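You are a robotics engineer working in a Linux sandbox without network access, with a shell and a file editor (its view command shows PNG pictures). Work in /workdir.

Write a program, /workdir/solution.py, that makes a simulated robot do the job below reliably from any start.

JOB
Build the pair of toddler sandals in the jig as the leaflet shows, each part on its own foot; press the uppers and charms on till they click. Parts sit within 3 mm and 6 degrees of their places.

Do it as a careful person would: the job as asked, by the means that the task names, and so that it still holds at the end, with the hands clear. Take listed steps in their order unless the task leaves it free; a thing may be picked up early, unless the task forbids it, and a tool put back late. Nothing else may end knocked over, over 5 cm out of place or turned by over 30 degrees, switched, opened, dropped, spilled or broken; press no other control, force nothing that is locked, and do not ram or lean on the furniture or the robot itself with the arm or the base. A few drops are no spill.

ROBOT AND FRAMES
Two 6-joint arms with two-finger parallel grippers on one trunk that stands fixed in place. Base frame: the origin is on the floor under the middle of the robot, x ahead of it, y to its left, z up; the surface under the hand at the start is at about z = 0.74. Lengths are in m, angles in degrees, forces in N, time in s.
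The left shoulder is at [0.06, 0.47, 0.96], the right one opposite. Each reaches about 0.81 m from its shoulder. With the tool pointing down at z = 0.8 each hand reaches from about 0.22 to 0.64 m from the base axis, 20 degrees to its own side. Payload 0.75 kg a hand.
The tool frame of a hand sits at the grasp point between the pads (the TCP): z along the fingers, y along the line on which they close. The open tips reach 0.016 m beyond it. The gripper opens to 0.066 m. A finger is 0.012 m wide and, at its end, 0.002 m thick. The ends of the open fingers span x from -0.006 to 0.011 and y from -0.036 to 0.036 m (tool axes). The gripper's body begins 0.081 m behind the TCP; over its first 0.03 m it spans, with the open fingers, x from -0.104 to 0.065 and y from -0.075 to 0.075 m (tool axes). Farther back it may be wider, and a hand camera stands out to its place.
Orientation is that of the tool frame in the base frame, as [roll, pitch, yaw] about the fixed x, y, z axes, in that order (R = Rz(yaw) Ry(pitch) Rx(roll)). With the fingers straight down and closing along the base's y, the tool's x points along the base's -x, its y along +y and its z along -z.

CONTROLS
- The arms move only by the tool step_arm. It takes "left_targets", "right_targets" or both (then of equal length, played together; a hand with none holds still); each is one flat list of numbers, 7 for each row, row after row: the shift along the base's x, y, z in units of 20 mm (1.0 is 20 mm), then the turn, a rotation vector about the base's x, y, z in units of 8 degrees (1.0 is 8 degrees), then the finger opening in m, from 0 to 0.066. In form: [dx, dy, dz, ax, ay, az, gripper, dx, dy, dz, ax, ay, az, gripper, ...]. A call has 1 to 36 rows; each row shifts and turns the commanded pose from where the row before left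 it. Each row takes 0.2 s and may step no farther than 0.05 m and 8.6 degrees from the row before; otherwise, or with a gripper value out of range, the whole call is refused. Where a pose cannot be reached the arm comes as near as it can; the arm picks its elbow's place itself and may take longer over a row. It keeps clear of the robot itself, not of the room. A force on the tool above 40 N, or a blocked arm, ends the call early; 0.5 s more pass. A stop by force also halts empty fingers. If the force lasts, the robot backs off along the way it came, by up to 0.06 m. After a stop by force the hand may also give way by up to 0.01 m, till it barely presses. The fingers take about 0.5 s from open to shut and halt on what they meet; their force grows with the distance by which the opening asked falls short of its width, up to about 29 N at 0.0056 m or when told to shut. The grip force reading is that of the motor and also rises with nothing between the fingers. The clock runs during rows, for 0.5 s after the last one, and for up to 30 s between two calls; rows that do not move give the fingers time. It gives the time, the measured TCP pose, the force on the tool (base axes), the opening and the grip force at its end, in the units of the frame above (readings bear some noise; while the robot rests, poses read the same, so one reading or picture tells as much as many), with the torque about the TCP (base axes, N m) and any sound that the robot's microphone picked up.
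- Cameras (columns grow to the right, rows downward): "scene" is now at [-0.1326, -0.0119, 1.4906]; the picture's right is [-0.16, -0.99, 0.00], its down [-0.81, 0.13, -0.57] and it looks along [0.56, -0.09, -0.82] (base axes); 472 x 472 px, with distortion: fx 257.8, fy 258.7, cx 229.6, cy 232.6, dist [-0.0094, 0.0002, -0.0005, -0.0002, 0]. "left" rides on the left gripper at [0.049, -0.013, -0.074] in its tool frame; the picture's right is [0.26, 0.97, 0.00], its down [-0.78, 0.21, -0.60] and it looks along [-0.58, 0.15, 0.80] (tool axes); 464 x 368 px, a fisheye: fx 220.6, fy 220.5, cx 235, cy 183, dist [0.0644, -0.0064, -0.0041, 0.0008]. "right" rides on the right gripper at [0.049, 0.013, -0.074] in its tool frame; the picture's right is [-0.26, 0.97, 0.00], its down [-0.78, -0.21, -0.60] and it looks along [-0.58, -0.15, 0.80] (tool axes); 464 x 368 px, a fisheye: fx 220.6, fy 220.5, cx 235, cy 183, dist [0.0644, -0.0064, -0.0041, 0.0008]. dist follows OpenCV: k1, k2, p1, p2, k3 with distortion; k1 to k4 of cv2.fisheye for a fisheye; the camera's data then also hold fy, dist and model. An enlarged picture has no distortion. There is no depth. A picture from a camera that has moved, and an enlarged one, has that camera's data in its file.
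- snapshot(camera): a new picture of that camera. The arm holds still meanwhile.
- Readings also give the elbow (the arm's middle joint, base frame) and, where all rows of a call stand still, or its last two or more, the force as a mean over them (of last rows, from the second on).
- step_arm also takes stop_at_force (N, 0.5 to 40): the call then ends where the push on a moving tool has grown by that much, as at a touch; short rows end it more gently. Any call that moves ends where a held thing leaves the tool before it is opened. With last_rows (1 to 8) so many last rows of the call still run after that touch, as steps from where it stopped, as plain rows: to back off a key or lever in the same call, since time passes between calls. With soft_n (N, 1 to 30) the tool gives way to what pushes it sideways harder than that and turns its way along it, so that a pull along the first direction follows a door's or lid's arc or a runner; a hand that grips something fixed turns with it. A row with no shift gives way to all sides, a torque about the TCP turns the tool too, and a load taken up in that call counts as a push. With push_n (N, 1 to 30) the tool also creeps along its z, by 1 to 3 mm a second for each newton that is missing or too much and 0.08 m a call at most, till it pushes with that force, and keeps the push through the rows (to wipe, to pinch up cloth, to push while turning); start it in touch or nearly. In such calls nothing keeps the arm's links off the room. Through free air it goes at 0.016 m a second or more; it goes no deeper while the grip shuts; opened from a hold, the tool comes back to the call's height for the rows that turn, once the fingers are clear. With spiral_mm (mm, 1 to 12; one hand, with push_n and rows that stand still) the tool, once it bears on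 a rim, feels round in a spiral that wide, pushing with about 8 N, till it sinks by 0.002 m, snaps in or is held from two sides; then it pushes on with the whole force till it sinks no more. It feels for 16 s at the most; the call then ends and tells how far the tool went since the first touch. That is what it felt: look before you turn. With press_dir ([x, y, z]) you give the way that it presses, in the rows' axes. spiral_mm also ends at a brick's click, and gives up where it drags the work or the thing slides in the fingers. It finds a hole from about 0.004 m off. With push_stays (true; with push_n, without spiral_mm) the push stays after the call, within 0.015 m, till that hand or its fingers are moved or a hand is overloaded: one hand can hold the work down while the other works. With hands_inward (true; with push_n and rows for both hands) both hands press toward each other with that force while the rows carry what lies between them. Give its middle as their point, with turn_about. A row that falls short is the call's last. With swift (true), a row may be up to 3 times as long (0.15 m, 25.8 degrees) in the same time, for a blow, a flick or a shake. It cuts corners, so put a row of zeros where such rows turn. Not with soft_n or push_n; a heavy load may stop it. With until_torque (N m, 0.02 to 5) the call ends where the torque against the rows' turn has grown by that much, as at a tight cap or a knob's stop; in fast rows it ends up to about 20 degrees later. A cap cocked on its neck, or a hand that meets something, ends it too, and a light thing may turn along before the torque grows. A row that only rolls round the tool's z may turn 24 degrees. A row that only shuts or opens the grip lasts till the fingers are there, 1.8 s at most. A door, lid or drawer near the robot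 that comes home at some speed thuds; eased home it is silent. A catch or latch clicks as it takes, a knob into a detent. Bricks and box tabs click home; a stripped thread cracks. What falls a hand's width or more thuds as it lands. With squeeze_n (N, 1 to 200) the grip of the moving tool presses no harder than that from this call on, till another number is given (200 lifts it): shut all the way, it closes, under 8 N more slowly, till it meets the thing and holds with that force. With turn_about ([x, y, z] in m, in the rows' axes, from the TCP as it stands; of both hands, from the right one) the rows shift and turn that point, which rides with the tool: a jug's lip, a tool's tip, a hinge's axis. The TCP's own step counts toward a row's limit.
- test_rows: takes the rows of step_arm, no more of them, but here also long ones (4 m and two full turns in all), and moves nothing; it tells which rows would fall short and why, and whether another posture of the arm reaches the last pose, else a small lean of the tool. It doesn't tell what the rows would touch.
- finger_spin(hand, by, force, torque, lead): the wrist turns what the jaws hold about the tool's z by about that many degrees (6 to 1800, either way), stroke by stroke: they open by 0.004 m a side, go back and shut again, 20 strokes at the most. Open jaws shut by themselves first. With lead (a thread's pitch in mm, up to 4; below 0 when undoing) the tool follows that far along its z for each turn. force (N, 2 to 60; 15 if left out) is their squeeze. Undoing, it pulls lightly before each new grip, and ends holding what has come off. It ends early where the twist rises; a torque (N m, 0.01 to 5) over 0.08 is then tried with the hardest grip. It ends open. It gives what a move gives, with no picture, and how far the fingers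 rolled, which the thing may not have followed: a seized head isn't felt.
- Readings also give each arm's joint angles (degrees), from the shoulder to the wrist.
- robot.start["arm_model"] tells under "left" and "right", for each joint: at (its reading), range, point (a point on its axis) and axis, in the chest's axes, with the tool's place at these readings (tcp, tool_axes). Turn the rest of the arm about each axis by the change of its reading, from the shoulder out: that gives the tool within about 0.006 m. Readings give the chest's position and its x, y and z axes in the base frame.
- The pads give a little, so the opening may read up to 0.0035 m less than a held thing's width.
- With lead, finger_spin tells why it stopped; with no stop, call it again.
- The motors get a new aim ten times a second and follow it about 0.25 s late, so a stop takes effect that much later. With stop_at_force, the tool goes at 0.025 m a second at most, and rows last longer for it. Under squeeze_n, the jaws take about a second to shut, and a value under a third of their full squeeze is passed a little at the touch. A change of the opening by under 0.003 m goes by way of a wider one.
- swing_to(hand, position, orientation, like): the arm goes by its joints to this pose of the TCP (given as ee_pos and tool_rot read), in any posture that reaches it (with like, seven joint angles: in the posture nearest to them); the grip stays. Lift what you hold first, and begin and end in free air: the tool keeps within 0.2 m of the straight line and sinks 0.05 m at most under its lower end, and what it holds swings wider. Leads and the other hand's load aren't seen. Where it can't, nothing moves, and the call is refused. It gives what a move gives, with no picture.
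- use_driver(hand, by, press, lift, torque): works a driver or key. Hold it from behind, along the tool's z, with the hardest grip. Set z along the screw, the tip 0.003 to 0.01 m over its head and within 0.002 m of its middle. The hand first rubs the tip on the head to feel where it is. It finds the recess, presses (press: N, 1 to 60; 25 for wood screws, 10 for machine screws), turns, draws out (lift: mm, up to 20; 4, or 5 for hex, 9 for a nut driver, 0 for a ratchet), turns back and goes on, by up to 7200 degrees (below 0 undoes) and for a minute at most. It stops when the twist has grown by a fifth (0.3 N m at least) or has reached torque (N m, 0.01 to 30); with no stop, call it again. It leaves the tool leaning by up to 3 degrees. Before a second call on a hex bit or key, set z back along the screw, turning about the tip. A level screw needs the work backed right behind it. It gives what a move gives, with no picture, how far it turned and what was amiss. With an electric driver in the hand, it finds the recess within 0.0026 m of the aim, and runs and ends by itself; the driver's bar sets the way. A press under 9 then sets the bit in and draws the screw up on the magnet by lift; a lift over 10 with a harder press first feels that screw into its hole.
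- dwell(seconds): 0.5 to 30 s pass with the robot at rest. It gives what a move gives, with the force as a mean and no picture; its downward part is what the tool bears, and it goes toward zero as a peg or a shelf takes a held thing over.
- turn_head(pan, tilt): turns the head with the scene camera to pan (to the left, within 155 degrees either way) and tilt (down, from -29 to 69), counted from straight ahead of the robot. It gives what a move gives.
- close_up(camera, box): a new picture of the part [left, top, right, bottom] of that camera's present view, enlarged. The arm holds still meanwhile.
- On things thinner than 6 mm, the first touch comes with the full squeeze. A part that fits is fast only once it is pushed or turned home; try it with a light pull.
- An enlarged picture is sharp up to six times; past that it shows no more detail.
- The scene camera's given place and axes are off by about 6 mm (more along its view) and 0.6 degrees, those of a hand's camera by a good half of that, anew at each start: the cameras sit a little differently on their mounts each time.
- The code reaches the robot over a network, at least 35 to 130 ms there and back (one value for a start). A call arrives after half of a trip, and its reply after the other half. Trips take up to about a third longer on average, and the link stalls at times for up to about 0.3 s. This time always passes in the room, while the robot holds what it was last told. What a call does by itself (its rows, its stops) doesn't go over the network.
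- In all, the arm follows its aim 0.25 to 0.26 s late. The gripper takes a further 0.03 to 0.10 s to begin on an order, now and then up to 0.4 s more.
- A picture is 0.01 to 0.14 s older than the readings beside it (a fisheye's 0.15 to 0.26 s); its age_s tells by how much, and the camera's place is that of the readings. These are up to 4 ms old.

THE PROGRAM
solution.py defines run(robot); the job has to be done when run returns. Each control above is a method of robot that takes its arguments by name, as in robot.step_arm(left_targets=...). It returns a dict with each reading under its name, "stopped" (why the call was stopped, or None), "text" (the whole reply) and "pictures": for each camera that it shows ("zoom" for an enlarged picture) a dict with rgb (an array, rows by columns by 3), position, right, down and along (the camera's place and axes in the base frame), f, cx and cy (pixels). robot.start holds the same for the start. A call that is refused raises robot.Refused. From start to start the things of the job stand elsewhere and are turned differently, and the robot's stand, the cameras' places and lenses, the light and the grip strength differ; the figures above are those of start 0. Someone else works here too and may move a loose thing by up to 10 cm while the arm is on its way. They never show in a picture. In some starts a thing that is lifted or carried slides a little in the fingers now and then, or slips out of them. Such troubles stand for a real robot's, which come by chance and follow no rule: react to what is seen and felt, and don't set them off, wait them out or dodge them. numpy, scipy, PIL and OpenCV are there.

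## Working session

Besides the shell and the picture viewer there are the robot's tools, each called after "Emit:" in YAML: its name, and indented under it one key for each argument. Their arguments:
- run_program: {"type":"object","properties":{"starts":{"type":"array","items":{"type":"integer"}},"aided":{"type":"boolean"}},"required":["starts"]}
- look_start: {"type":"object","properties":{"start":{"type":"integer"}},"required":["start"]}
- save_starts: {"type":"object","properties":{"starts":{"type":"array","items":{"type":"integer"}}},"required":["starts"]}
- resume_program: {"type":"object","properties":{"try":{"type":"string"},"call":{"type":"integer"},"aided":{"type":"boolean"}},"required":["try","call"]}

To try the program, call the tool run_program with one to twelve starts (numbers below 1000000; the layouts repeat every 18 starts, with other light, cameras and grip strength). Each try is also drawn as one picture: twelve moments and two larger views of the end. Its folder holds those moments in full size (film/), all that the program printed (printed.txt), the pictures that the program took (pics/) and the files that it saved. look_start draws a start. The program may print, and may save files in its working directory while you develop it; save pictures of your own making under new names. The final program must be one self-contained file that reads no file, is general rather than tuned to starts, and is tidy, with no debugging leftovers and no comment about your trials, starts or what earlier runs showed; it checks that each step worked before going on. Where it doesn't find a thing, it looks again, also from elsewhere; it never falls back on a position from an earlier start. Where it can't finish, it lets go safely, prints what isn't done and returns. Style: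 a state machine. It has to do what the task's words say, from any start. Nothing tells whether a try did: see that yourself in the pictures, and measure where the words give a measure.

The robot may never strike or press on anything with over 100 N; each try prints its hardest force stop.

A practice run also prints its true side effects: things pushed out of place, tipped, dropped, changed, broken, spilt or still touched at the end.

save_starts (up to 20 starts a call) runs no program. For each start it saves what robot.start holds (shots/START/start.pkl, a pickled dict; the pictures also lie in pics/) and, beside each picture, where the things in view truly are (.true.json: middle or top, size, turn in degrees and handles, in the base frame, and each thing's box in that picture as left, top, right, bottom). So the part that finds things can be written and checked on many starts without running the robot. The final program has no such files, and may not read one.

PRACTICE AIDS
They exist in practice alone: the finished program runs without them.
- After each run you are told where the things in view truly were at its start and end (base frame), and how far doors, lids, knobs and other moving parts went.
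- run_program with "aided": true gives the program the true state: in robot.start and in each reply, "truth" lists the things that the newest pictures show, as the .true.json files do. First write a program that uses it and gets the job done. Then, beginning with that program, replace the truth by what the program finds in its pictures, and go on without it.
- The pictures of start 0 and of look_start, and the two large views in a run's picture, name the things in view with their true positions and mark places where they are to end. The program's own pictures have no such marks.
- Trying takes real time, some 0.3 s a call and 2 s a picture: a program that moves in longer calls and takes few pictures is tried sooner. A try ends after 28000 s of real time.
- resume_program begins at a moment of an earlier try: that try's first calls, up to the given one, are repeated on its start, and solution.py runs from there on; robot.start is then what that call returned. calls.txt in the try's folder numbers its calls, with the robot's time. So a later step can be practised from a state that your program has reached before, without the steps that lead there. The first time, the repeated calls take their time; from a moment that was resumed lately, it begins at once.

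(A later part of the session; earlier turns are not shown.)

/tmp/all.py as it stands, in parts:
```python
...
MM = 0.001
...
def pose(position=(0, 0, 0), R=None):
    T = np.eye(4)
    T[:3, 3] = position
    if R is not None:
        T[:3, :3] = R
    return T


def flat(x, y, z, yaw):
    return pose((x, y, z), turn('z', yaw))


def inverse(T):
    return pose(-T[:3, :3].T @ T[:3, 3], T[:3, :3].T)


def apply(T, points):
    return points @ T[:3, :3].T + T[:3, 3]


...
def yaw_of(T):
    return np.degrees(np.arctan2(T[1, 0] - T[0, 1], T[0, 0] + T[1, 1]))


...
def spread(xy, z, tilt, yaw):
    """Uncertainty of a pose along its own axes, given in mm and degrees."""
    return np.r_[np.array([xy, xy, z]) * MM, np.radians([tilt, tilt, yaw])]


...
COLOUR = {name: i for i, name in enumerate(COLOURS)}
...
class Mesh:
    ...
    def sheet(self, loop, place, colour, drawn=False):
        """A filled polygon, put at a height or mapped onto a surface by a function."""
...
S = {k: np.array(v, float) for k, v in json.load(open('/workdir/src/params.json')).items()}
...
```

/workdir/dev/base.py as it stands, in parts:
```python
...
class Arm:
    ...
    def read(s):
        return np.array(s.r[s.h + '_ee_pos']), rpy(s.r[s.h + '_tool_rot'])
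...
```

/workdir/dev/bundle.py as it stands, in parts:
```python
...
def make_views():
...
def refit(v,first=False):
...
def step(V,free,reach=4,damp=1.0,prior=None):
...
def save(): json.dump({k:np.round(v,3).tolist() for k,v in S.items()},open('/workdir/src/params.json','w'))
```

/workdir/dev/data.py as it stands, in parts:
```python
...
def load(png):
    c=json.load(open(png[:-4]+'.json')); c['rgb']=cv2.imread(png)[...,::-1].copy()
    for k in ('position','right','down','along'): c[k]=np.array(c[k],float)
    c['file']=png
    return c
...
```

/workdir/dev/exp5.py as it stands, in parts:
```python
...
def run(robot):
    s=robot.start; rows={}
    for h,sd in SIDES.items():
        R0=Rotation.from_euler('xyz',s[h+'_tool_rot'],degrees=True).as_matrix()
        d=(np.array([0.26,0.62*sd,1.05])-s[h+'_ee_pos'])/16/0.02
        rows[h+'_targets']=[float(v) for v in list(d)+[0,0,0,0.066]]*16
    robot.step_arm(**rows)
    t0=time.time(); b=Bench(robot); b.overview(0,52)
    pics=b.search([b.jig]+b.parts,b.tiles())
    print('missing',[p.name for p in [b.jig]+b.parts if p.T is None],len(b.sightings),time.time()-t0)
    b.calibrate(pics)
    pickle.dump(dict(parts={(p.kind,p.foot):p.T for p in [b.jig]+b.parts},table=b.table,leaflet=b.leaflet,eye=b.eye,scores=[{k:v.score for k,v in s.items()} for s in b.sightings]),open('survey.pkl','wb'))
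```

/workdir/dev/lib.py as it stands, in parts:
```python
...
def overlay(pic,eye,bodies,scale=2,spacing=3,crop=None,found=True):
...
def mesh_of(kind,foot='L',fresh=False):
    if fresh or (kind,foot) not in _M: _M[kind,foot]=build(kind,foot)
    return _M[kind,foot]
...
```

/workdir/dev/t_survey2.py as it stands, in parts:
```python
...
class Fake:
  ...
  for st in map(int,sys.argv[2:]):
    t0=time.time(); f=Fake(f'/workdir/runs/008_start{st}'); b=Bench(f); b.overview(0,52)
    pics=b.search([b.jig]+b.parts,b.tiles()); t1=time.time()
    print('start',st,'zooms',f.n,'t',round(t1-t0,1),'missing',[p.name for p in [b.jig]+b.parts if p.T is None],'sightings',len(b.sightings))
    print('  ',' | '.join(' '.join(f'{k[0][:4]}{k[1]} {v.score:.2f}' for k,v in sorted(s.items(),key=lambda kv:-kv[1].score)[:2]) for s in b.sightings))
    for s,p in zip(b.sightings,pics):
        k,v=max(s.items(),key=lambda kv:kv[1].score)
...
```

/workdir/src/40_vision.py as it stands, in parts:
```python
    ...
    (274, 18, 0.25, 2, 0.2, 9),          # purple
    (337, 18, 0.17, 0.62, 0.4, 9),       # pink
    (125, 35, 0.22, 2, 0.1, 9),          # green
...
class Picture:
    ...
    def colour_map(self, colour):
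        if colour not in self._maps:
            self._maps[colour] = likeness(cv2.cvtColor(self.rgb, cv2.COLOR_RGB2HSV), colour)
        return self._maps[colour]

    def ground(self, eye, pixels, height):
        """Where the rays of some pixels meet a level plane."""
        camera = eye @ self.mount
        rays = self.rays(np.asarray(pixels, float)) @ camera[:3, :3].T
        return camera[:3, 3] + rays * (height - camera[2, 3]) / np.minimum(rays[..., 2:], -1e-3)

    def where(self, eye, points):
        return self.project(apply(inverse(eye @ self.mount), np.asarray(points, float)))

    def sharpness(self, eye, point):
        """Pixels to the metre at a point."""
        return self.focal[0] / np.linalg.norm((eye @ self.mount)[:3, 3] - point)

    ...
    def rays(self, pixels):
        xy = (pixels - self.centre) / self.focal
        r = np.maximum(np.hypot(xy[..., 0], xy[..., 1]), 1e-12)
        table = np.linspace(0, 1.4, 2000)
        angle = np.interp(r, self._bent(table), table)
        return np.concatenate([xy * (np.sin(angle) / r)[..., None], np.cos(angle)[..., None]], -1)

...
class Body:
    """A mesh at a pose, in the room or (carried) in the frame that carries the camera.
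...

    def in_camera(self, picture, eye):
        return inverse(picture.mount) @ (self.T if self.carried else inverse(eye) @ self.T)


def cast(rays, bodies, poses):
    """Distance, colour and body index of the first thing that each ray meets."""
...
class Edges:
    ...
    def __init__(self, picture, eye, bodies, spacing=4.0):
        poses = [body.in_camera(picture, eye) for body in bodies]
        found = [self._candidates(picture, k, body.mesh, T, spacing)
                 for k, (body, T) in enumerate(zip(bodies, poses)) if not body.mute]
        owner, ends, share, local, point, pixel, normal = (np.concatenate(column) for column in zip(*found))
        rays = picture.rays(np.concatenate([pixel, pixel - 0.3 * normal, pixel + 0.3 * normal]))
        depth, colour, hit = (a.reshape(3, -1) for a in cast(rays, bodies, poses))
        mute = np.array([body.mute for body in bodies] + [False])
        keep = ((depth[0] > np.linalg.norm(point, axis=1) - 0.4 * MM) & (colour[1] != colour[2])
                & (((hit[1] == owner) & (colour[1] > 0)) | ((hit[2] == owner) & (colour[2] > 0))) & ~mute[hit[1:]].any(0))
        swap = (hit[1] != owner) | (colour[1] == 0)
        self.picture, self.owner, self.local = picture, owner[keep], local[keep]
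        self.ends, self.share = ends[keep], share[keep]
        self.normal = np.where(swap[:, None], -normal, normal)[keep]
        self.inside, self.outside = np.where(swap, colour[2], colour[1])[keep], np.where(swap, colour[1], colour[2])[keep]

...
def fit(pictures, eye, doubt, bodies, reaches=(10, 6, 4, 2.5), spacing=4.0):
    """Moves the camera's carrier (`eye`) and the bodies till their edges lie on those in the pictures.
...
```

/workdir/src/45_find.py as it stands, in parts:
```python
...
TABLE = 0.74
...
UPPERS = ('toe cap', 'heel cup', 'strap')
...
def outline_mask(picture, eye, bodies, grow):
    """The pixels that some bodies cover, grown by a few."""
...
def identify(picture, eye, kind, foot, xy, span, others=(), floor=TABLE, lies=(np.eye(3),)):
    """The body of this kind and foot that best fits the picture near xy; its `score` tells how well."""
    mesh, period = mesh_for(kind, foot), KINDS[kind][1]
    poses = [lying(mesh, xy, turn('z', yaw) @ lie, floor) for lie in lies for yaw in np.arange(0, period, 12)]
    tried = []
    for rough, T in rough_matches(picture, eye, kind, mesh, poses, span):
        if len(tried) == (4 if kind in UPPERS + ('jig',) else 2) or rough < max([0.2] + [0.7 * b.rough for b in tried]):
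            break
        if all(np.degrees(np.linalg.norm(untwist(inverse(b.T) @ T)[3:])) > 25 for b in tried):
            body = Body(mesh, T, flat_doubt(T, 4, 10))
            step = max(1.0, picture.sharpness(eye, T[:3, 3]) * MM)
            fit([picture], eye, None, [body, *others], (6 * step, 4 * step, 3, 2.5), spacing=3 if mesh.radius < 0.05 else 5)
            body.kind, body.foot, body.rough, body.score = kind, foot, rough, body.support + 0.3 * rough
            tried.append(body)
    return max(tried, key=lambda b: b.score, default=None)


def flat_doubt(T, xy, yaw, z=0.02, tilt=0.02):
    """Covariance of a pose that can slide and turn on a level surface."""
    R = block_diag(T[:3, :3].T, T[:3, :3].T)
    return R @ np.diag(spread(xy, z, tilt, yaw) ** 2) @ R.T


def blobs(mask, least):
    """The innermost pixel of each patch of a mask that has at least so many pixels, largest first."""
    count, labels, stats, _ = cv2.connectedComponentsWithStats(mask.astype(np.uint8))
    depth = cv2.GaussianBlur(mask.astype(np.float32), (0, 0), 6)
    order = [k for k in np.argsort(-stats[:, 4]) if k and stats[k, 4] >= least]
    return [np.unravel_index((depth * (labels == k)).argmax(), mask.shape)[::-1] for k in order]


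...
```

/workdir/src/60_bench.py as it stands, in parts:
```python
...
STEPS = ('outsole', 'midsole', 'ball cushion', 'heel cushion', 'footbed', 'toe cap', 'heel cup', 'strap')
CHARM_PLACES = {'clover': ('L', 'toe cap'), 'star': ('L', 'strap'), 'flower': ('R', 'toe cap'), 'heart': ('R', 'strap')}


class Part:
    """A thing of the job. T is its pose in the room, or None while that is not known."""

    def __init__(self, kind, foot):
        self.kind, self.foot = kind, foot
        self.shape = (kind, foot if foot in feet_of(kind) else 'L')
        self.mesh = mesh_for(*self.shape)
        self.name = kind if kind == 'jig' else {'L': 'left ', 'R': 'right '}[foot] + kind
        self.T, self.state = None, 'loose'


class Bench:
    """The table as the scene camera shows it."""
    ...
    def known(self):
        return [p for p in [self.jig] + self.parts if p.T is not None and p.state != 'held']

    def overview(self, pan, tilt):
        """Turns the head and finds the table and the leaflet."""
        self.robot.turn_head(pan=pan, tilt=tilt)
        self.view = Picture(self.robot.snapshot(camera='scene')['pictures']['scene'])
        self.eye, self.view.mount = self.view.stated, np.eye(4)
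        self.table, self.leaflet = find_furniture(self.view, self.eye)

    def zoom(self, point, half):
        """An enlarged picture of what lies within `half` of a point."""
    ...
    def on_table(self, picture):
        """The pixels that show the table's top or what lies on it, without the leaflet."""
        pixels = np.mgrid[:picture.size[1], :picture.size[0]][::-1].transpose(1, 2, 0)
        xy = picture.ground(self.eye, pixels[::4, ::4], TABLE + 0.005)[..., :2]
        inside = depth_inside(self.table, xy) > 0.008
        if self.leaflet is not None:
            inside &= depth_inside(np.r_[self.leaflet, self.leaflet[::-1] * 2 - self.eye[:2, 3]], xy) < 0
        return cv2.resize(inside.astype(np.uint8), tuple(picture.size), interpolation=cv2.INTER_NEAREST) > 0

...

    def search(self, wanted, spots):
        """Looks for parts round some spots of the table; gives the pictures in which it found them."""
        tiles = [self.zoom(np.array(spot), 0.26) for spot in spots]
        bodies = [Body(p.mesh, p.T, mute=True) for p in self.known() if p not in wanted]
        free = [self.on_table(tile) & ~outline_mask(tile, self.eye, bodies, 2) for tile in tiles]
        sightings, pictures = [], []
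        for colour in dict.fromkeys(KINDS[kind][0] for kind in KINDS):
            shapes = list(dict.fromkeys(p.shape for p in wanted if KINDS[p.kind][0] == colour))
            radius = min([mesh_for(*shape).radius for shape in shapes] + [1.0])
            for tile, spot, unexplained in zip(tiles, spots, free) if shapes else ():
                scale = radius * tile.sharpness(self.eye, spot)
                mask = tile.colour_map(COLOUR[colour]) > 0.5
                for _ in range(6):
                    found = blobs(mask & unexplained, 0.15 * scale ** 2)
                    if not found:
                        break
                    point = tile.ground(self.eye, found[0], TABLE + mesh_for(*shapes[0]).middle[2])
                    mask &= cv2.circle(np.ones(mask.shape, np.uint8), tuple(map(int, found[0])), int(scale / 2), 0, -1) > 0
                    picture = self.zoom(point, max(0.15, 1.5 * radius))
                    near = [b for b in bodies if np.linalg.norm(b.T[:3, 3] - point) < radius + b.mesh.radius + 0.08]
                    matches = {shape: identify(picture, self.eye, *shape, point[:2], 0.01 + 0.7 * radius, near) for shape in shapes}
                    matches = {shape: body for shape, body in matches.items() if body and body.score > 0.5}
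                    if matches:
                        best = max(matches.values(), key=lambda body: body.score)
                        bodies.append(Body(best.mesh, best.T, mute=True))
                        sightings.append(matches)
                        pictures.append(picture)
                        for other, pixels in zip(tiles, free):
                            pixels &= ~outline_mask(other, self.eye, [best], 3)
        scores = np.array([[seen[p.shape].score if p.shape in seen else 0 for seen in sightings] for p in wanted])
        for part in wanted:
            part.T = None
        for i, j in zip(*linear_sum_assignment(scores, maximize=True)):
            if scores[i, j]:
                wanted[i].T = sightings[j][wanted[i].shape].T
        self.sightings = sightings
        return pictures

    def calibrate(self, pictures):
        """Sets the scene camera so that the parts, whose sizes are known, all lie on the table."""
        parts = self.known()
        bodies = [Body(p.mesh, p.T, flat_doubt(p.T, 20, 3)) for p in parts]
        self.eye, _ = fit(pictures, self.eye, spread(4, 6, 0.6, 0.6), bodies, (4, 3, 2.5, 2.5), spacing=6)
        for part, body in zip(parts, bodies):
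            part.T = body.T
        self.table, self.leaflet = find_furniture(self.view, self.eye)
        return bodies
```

View /tmp/o.png

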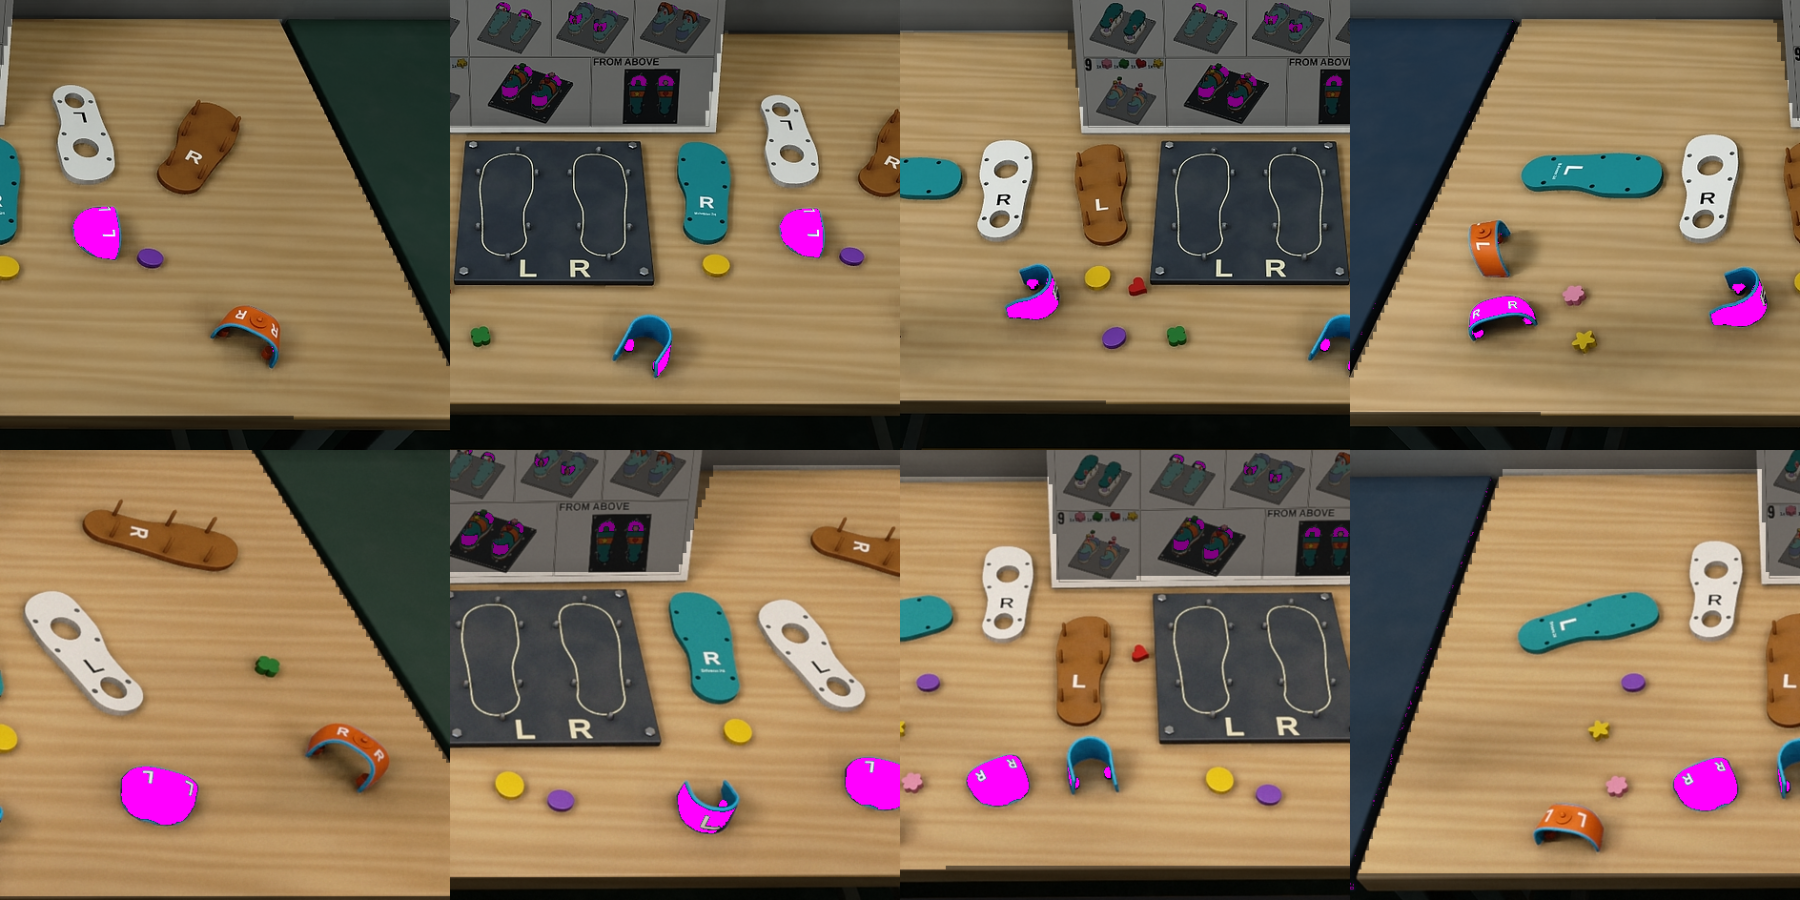

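```bash
cd /workdir; python3 - <<'EOF'
s=open('src/60_bench.py').read()
a=s.index("    def search(self"); z=s.index("    def calibrate")
s=s[:a]+'''    def search(self, wanted, spots):
        """Looks for some parts round some spots of the table; gives the pictures in which it found them."""
        for part in wanted:
            part.T = None
        tiles = [self.zoom(np.array(spot), 0.26) for spot in spots]
        bodies = [Body(p.mesh, p.T, mute=True) for p in self.known()]
        free = [self.on_table(tile) & ~outline_mask(tile, self.eye, bodies, 2) for tile in tiles]
        sightings, pictures = [], []
        for colour, kinds in SEARCH_ORDER:
            parts = [p for p in wanted if p.kind in kinds]
            shapes = list(dict.fromkeys(p.shape for p in parts))
            for tile, spot, unexplained in zip(tiles, spots, free):
                mask = tile.colour_map(COLOUR[colour]) > 0.5
                for _ in range(6):
                    if sum(any(seen[s].score > 0.75 for s in shapes if s in seen) for seen in sightings) >= len(parts):
                        break
                    radius = min(p.mesh.radius for p in parts)
                    scale = radius * tile.sharpness(self.eye, spot)
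                    found = blobs(mask & unexplained, 0.12 * scale ** 2)
                    if not found:
                        break
                    mask &= cv2.circle(np.ones(mask.shape, np.uint8), tuple(map(int, found[0])), int(scale / 2), 0, -1) > 0
                    point = tile.ground(self.eye, found[0], TABLE + parts[0].mesh.middle[2])
                    picture = self.zoom(point, max(0.15, 1.5 * radius))
                    matches = self.matches(picture, shapes, point, 0.01 + 0.7 * radius, bodies)
                    if matches:
                        best = max(matches.values(), key=lambda body: body.score)
                        bodies.append(Body(best.mesh, best.T, mute=True))
                        sightings.append(matches)
                        pictures.append(picture)
                        for other, pixels in zip(tiles, free):
                            pixels &= ~outline_mask(other, self.eye, [best], 3)
        scores = np.array([[seen[p.shape].score if p.shape in seen else 0 for seen in sightings] for p in wanted])
        for i, j in zip(*linear_sum_assignment(scores, maximize=True)):
            if scores[i, j]:
                wanted[i].T = sightings[j][wanted[i].shape].T
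        self.sightings = sightings
        return pictures

    def matches(self, picture, shapes, point, span, bodies):
        """Those of some shapes that fit the picture near a point, other than where something known lies."""
        near = [b for b in bodies if np.linalg.norm(b.middle() - point) < b.mesh.radius + 2 * span + 0.06]
        found = {shape: identify(picture, self.eye, *shape, point[:2], span, near) for shape in shapes}
        return {shape: body for shape, body in found.items() if body and body.score > 0.5
                and all(np.linalg.norm(body.middle() - b.middle()) > 0.4 * min(b.mesh.radius, body.mesh.radius) for b in near)}

'''+s[z:]
s=s.replace('''class Part:''','''SEARCH_ORDER = (('grey', ('jig',)), ('navy', ('toe cap', 'heel cup')), ('orange', ('strap',)), ('teal', ('footbed',)),
                ('cyan', UPPERS), ('brown', ('outsole',)), ('white', ('midsole',)), ('yellow', ('ball cushion', 'star')),
                ('purple', ('heel cushion',)), ('green', ('clover',)), ('pink', ('flower',)), ('red', ('heart',)))


class Part:''').replace("'heart': ('R', 'strap')}\n\n\nSEARCH","'heart': ('R', 'strap')}\nSEARCH")
s=s.replace("self.eye[:2, 3]], xy) < 0","self.eye[:2, 3]], xy) < -0.015")
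open('src/60_bench.py','w').write(s)
s=open('src/40_vision.py').read()
s=s.replace('''    def in_camera(self''','''    def middle(self):
        return apply(self.T, self.mesh.middle)

    def in_camera(self''')
open('src/40_vision.py','w').write(s)
s=open('src/45_find.py').read()
s=s.replace("body = Body(mesh, T, flat_doubt(T, 4, 10))","body = Body(mesh, T, flat_doubt(T, 4, 10, z=8 if kind == 'jig' else 0.02))")
open('src/45_find.py','w').write(s)
s=open('src/60_bench.py').read()
s=s.replace("        bodies = [Body(p.mesh, p.T, flat_doubt(p.T, 20, 3)) for p in parts]\n        self.eye, _ = fit(pictures, self.eye, spread(4, 6, 0.6, 0.6), bodies, (4, 3, 2.5, 2.5), spacing=6)",
"        poses = [flat(*p.T[:2, 3], TABLE, yaw_of(p.T)) for p in parts]\n        bodies = [Body(p.mesh, T, flat_doubt(T, 20, 3)) for p, T in zip(parts, poses)]\n        self.eye, _ = fit(pictures, self.eye, spread(4, 6, 0.6, 0.6), bodies, reaches, spacing=6)")
s=s.replace("def calibrate(self, pictures):","def calibrate(self, pictures, reaches):")
s+='''
    def survey(self):
        self.overview(0, 52)
        pictures = self.search([self.jig], self.tiles()[1:3])
        self.calibrate(pictures, (12, 8, 5, 3, 2.5))
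        pictures = self.search(self.parts, self.tiles())
        self.calibrate(pictures[::2], (4, 3, 2.5, 2.5))
        return pictures
'''
open('src/60_bench.py','w').write(s)
s=open('dev/t_survey2.py').read()
s=s.replace("b=Bench(f); b.overview(0,52)\n    pics=b.search([b.jig]+b.parts,b.tiles())","b=Bench(f)\n    pics=b.survey()")
s=s.replace("    for s,p in zip(b.sightings,pics):","    pickle.dump(dict(parts={(p.kind,p.foot):p.T for p in [b.jig]+b.parts},table=b.table,leaflet=b.leaflet,eye=b.eye,pics=pics),open(f'/workdir/dev/lay/{st}.pkl','wb'))\n    for s,p in zip(b.sightings,pics):")
s=s.replace("f=Fake(f'/workdir/runs/008_start{st}')","f=Fake(f'/workdir/runs/00{8 if st>8 else 3}_start{st}')")
s=s.replace("    pickle.dump(","    for p in pics: p._maps={}\n    pickle.dump(")
open('dev/t_survey2.py','w').write(s)
EOF
mkdir -p dev/lay; export OMP_NUM_THREADS=1 OPENBLAS_NUM_THREADS=1; python3 dev/t_survey2.py /tmp/o.png 10 17 11 12 0 1 2 3 4 > /tmp/a.txt & python3 dev/t_survey2.py /tmp/p.png 9 13 14 15 16 5 6 7 8 > /tmp/b.txt; wait; cat /tmp/a.txt /tmp/b.txt | grep start; cat /tmp/a.txt /tmp/b.txt | grep -o "stra. [0-9.]* stra. [0-9.]*" | paste - - - -
```

```text
start 10 zooms 32 t 16.7 missing [] sightings 20
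start 17 zooms 28 t 12.9 missing [] sightings 20
start 11 zooms 27 t 14.3 missing [] sightings 20
start 12 zooms 31 t 15.1 missing [] sightings 20
start 0 zooms 32 t 11.9 missing ['left strap'] sightings 19
start 1 zooms 28 t 9.8 missing [] sightings 20
start 2 zooms 29 t 10.4 missing [] sightings 20
start 3 zooms 29 t 10.9 missing [] sightings 20
start 4 zooms 28 t 10.9 missing ['right flower'] sightings 19
start 9 zooms 31 t 16.3 missing [] sightings 20
start 13 zooms 28 t 13.9 missing [] sightings 20
start 14 zooms 34 t 17.1 missing [] sightings 20
start 15 zooms 31 t 15.1 missing [] sightings 20
start 16 zooms 32 t 16.7 missing [] sightings 20
start 5 zooms 28 t 9.6 missing ['right strap'] sightings 19
start 6 zooms 28 t 10.5 missing [] sightings 20
start 7 zooms 30 t 11.6 missing [] sightings 20
start 8 zooms 28 t 10.6 missing [] sightings 20
straR 0.70 straL 0.59	straL 0.95 straR 0.55	straR 0.76 straL 0.69	straL 1.00 straR 0.64
straR 0.84 straL 0.69	straL 0.94 straR 0.64	straR 0.82 straL 0.66	straL 0.96 straR 0.65
straR 0.78 straL 0.70	straR 0.77 straL 0.71	straL 0.81 straR 0.68	straR 0.92 straL 0.85
straL 0.83 straR 0.61	straR 0.72 straL 0.65	straL 0.96 straR 0.54	straR 0.74 straL 0.68
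straL 0.80 straR 0.63	straR 1.02 straL 0.93	straL 0.86 straR 0.64	straR 0.66 straL 0.65
straL 0.85 straR 0.60	straR 1.01 straL 0.93	straL 0.87 straR 0.58	straR 0.68 straL 0.67
straL 0.81 straR 0.62	straR 0.72 straL 0.64	straL 1.01 straR 0.76	straL 0.81 straR 0.69
straR 0.75 straL 0.72	straL 0.98 straR 0.69	straR 0.81 straL 0.66	straL 0.63 straR 0.55
straR 0.92 straL 0.87	straL 0.99 straR 0.64		
```

```bash
cd /workdir; python3 - <<'EOF'
s=open('src/40_vision.py').read()
a=s.index("        rays = picture.rays(np.concatenate([pixel, pixel - 0.3"); z=s.index("        swap = ")
s=s[:a]+'''        rays = picture.rays(np.concatenate([pixel + k * normal for k in (0, -0.3, 0.3, -2, 2)]))
        depth, colour, hit = (a.reshape(5, -1) for a in cast(rays, bodies, poses))
        keep = (depth[0] > np.linalg.norm(point, axis=1) - 0.4 * MM) & (colour[1] != colour[2])
        keep &= ~np.array([body.mute for body in bodies] + [False])[hit[1:3]].any(0)
        colour[1:3] *= colour[1:3] == colour[3:]  # the colour of a thin band is blurred away
        keep &= ((hit[1:3] == owner) & (colour[1:3] > 0)).any(0)
'''+s[z:]
s=s.replace("(337, 18, 0.17, 0.62, 0.4, 9),  ","(337, 18, 0.17, 0.68, 0.25, 9), ")
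open('src/40_vision.py','w').write(s)
EOF
cat > dev/runbundle2.py <<'EOF'
exec(open('/workdir/dev/bundle.py').read())
V=make_views()
V=[v for v in V if v.get('hand')]
for v in V:
    v['B']=[b for b in v['B'] if b.key[0]!='heart']
V=[v for v in V if any(b.key[0] in UPPERS for b in v['B'])]
for v in V: refit(v,True)
for st in range(9,18):
    L=pickle.load(open(f'/workdir/dev/lay/{st}.pkl','rb'))
    for (kind,foot),T in L['parts'].items():
        if kind not in UPPERS: continue
        p=min(L['pics'],key=lambda p:np.linalg.norm(p.where(L['eye'],T[:3,3])-p.size/2))
        cands=[]
        for d in (0,180) if kind=='strap' else (0,):
            m=mesh_of(kind,foot); c=pose(m.middle*[1,1,0]); T2=T@c@flat(0,0,0,d)@inverse(c)
            b=Body(m,T2,spread(3,0.01,0.01,5)); b.key=(kind,foot); b.t=None; fit([p],L['eye'],None,[b],(6,4,3,2.5),3); cands.append(b)
        if kind=='strap': print(st,foot,[round(b.support,2) for b in cands])
        V.append(dict(pics=[p],eye=L['eye'],doubt=spread(0.01,0.01,0.01,0.01),B=[max(cands,key=lambda b:b.support)],name=f'z{st}'))
free=[(k,i) for k in S if k.startswith(('toe cap','strap','heel cup','socket')) and not k.endswith('stud') for i in range(len(S[k]))]
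S0={k:v.copy() for k,v in S.items()}
def prior(H,g,free):
    idx={f:n for n,f in enumerate(free)}
    for n,(k,i) in enumerate(free):
        H[n,n]+=3; g[n]+=3*(S0[k][i]-S[k][i])
    for k,st in (('heel cup',3),):
        A=S0[k].reshape(-1,st)[:,:2]; t=np.gradient(A,axis=0); t/=np.linalg.norm(t,axis=1,keepdims=True)
        for j in range(1,len(A)-1):
            J=[idx[k,j*st],idx[k,j*st+1]]; H[np.ix_(J,J)]+=300*np.outer(t[j],t[j]); g[J]+=300*t[j]*(t[j]@(S0[k]-S[k])[j*st:j*st+2])
for r in (5,4,4,3,3,3,3):
    step(V,free,r,5,prior)
    for v in V: refit(v)
    save()
for k in S:
    if (S[k]!=S0[k]).any(): print(k,S[k]-S0[k])
ims=[overlay(v['pics'][0],v['eye'],v['B'],5,spacing=2,crop=True) for v in V if v['name'][0]=='z' and v['B'][0].key[0]=='strap']
sheet(ims,'/tmp/o.png',6,300,[f"{v['name']} {v['B'][0].support:.2f}" for v in V if v['name'][0]=='z' and v['B'][0].key[0]=='strap'])
EOF
cp src/params.json dev/params_b2.json; time python3 dev/runbundle2.py
```

```text
9 L [np.float64(0.69), np.float64(0.38)]
9 R [np.float64(0.81), np.float64(0.63)]
10 L [np.float64(0.86), np.float64(0.3)]
10 R [np.float64(0.64), np.float64(0.22)]
11 L [np.float64(0.83), np.float64(0.37)]
11 R [np.float64(0.67), np.float64(0.33)]
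12 L [np.float64(0.76), np.float64(0.42)]
12 R [np.float64(0.79), np.float64(0.25)]
13 L [np.float64(0.84), np.float64(0.24)]
13 R [np.float64(0.55), np.float64(0.32)]
14 L [np.float64(0.82), np.float64(0.37)]
14 R [np.float64(0.82), np.float64(0.48)]
15 L [np.float64(0.65), np.float64(0.29)]
15 R [np.float64(0.57), np.float64(0.29)]
16 L [np.float64(0.81), np.float64(0.58)]
16 R [np.float64(0.62), np.float64(0.26)]
17 L [np.float64(0.86), np.float64(0.37)]
17 R [np.float64(0.78), np.float64(0.3)]
median miss 0.305 n 24876 max step 1.35 ('strap letters R', 3)
median miss 0.286 n 24587 max step 0.64 ('strap letters R', 3)
median miss 0.28 n 24648 max step 0.3 ('strap letters R', 9)
median miss 0.272 n 24359 max step 0.21 ('strap letters R', 9)
median miss 0.27 n 24397 max step 0.15 ('strap letters R', 8)
median miss 0.27 n 24424 max step 0.18 ('strap letters R', 8)
median miss 0.269 n 24381 max step 0.21 ('strap letters R', 8)
socket [ 0.09 -0.27]
toe cap [-0.01  0.01  0.16 -0.19 -0.59 -0.22  0.18 -0.04 -0.03  0.08  0.18 -0.08 -0.05  0.12  0.11 -0.06  0.22  0.16 -0.03 -0.2  -0.1   0.19  0.07  0.12]
toe cap shell [-0.01  0.01  0.02 -0.04]
strap [ 0.09  0.02 -0.01 -0.44 -0.08  0.13  0.11 -0.66 -0.19  0.23  0.19 -1.11]
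strap shell [-0.01 -0.01  0.07  0.01]
heel cup [ 0.65  0.02  0.16  0.43  0.07  0.12  0.29  0.01  0.26  0.34  0.08  0.18  0.25  0.16  0.24  0.11  0.15  0.23  0.03  0.08  0.21  0.02 -0.18  0.27  0.07 -0.27  0.25  0.27 -0.28  0.21  0.41 -0.28  0.21
  0.55 -0.06  0.19  0.49  0.05  0.11  0.51  0.07  0.12  0.46  0.06  0.03  0.8   0.08 -0.28]
heel cup shell [-0.02 -0.07  0.02]
toe cap letters L [0.07 0.08 0.19 0.11 0.12 0.   0.01 0.05 0.01 0.03]
toe cap letters R [ 0.04 -0.05 -0.01 -0.06  0.02 -0.03  0.02  0.07  0.03 -0.03]
strap letters L [-0.02  0.01 -0.14 -0.14  0.07  0.06 -0.03 -0.08  0.23  0.02]
strap letters R [-1.12 -0.18 -1.42 -2.36 -0.16 -1.15 -0.01 -1.67 -1.22  1.42]
heel cup letter L [ 0.03  0.21  0.04 -0.76  0.02]
heel cup letter R [ 0.19 -0.03 -2.02  0.74  0.12]
real	1m8.098s
user	1m58.192s
sys	0m1.464s
```

View /tmp/o.png

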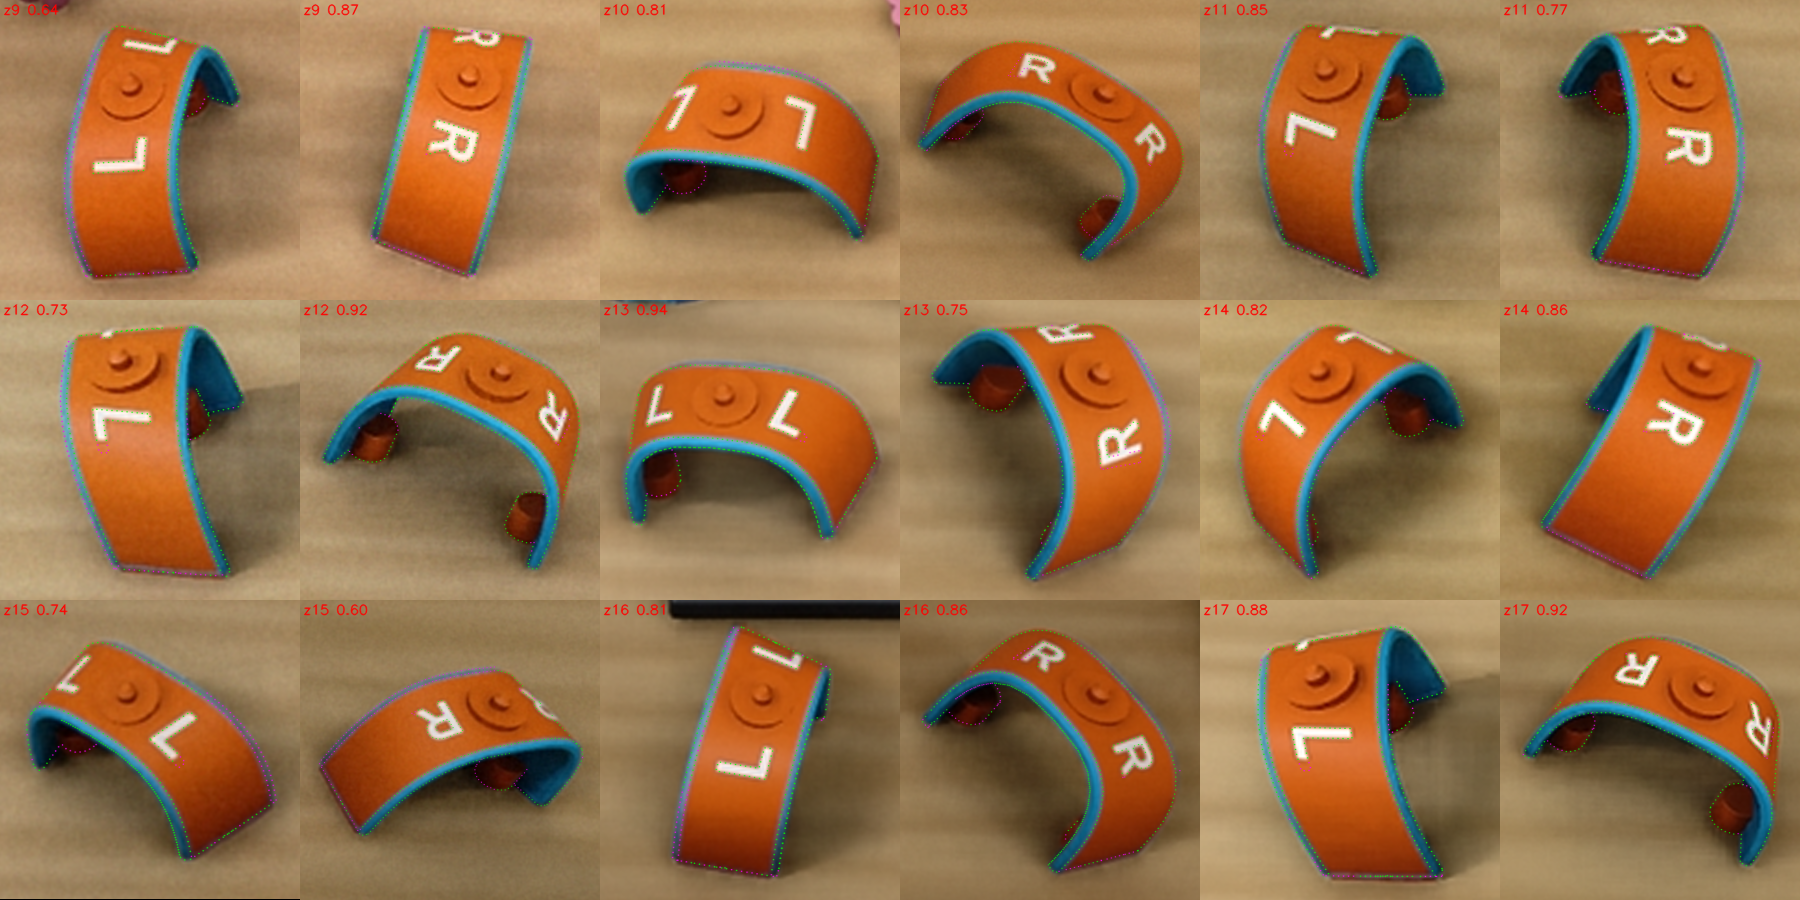

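```bash
cd /workdir; export OMP_NUM_THREADS=1 OPENBLAS_NUM_THREADS=1; python3 dev/t_survey2.py /tmp/o.png 10 17 11 12 0 1 2 3 4 > /tmp/a.txt & python3 dev/t_survey2.py /tmp/p.png 9 13 14 15 16 5 6 7 8 > /tmp/b.txt; wait; cat /tmp/a.txt /tmp/b.txt | grep start | grep -v 'missing \[\]'; cat /tmp/a.txt /tmp/b.txt | grep -o "stra. [0-9.]* stra. [0-9.]*" | paste - - - - - -; cat dev/fingerfit.py; cat runs/004_start0/pics/018_zoom.json; cat runs/004_start0/pics/017_right.json; cat runs/004_start0/calls.txt | head -30 | cut -c1-220
```

```text
start 0 zooms 32 t 13.3 missing ['left strap'] sightings 19
start 4 zooms 28 t 12.9 missing ['right flower'] sightings 19
start 5 zooms 28 t 11.6 missing ['right strap'] sightings 19
straR 1.02 straL 0.71	straL 1.04 straR 0.64	straR 1.15 straL 0.74	straL 1.11 straR 0.70	straR 1.01 straL 0.74	straL 1.10 straR 0.67
straR 1.12 straL 0.69	straL 1.00 straR 0.70	straR 1.04 straL 0.98	straR 1.17 straL 0.86	straL 1.15 straR 0.86	straR 0.99 straL 0.84
straL 1.11 straR 0.75	straR 1.00 straL 0.77	straL 1.03 straR 0.65	straR 1.08 straL 0.78	straL 0.98 straR 0.79	straR 1.09 straL 0.94
straL 0.89 straR 0.71	straR 0.95 straL 0.67	straL 1.16 straR 0.74	straR 1.13 straL 0.99	straL 1.05 straR 0.64	straR 0.82 straL 0.68
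straL 0.97 straR 0.76	straR 1.05 straL 0.74	straL 1.01 straR 0.87	straL 1.11 straR 0.79	straR 1.03 straL 0.78	straL 1.18 straR 0.83
straR 1.04 straL 0.89	straL 1.12 straR 0.95	straR 1.13 straL 0.88	straL 1.18 straR 0.79		
exec(open('/workdir/dev/bundle.py').read())
def fviews():
    V=[]
    def add(p,T,w,name,doubt):
        eye=inverse(T)@p.stated; p.mount=np.eye(4)
        b=Body(mesh_of('fingers',w),np.eye(4),np.full(6,1e-7)); b.key=('fingers',w); b.t=None
        V.append(dict(pics=[p],eye=eye,prior=eye,doubt=doubt,B=[b],name=name))
    log=pickle.load(open('runs/004_start0/log.pkl','rb'))
    mv=[l['r'] for l in log if l['kind']=='move' and l['h']=='right']
    side=[r for r in mv if abs(r['right_ee_pos'][2]-1.07)<0.03 and abs(r['right_ee_pos'][1])<0.02]
    for r,n in zip(side,(6,9,13)):
        add(Picture(load(f'runs/004_start0/pics/{n:03d}_zoom.png'),np.ones(3)*0.6),pose(r['right_ee_pos'],rpy(r['right_tool_rot'])),0.066,f'side{n}',spread(15,10,2,2))
    for r,n in zip(mv[-3:],(100,102,104)):
        add(Picture(load(f'runs/004_start0/pics/{n:03d}_right.png')),pose(r['right_ee_pos'],rpy(r['right_tool_rot'])),round(r['right_width'],4),f'w{n}',spread(3,3,0.4,0.4))
    for s in range(18):
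        st=pickle.load(open(f'shots/{s}/start.pkl','rb'))
        for h in ('left','right'):
            add(Picture(st['pictures'][h]),pose(st[h+'_ee_pos'],rpy(st[h+'_tool_rot'])),round(st[h+'_width'],4),f'{s}{h}',spread(3,3,0.4,0.4))
    return V
{"position": [-0.1326, -0.0119, 1.4906], "right": [-0.1586, -0.9873, 0.0], "down": [-0.8103, 0.1301, -0.5713], "along": [0.5641, -0.0906, -0.8207], "f": 1063.2, "cx": 228.6, "cy": 333.2, "age_s": 0.111}{"position": [0.4018, -0.1038, 0.9104], "right": [0.2419, 0.9684, 0.0599], "down": [0.6049, -0.1987, 0.7711], "along": [0.7587, -0.1504, -0.6339], "f": 220.6, "cx": 235.0, "cy": 183.0, "fy": 220.5, "dist": [0.0644, -0.0064, -0.0041, 0.0008], "model": "fisheye", "age_s": 0.197}1 3.6 s step_arm
2 3.6 s snapshot
3 9.0 s step_arm
4 9.1 s close_up
5 9.2 s close_up
6 13.1 s step_arm
7 13.2 s close_up
8 13.3 s close_up
9 20.0 s step_arm
10 20.1 s close_up
11 20.2 s close_up
12 25.1 s step_arm
13 26.7 s step_arm
14 26.8 s snapshot
15 26.8 s close_up
16 28.4 s step_arm
17 28.5 s snapshot
18 28.5 s close_up
19 35.5 s step_arm
20 35.6 s snapshot
21 35.6 s close_up
22 37.0 s step_arm
23 37.1 s snapshot
24 37.1 s close_up
25 38.7 s step_arm
26 38.8 s snapshot
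27 38.8 s close_up
28 46.6 s step_arm
29 49.0 s step_arm
30 49.0 s snapshot
```

```bash
cd /workdir; cat > /tmp/d.py <<'EOF'
import sys; sys.argv=['x']
src=open('/workdir/dev/t_survey2.py').read().split("if __name__")[0]; exec(src)
ims=[]
for st,c in ((0,'orange'),(4,'pink'),(5,'orange')):
    f=Fake(f'/workdir/runs/003_start{st}'); b=Bench(f); b.overview(0,52); print(b.tiles(),b.view.gain)
    for p in b.tiles():
        t=b.zoom(np.array(p),0.26); im=t.raw.copy(); im[t.colour_map(COLOUR[c])>0.5]=(255,0,255); im[~b.on_table(t)]//=2; ims.append(im)
sheet(ims,'/tmp/o.png',4,400)
EOF
python3 /tmp/d.py
```

```text
[(np.float64(0.442), np.float64(-0.5339999999999999), 0.74), (np.float64(0.442), np.float64(-0.2513333333333333), 0.74), (np.float64(0.442), np.float64(0.031333333333333324), 0.74), (np.float64(0.442), np.float64(0.31399999999999995), 0.74)] [0.86 0.83 0.79]
[(np.float64(0.44068988037109375), np.float64(-0.540122314453125), 0.74), (np.float64(0.44068988037109375), np.float64(-0.2555345865885416), 0.74), (np.float64(0.44068988037109375), np.float64(0.02905314127604175), 0.74), (np.float64(0.44068988037109375), np.float64(0.31364086914062506), 0.74)] [1.03 1.09 1.13]
[(np.float64(0.48837548828124994), np.float64(-0.6475906372070311), 0.74), (np.float64(0.48837548828124994), np.float64(-0.3549826253255208), 0.74), (np.float64(0.48837548828124994), np.float64(-0.06237461344401041), 0.74), (np.float64(0.48837548828124994), np.float64(0.23023339843749993), 0.74)] [1.02 0.98 0.91]
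```

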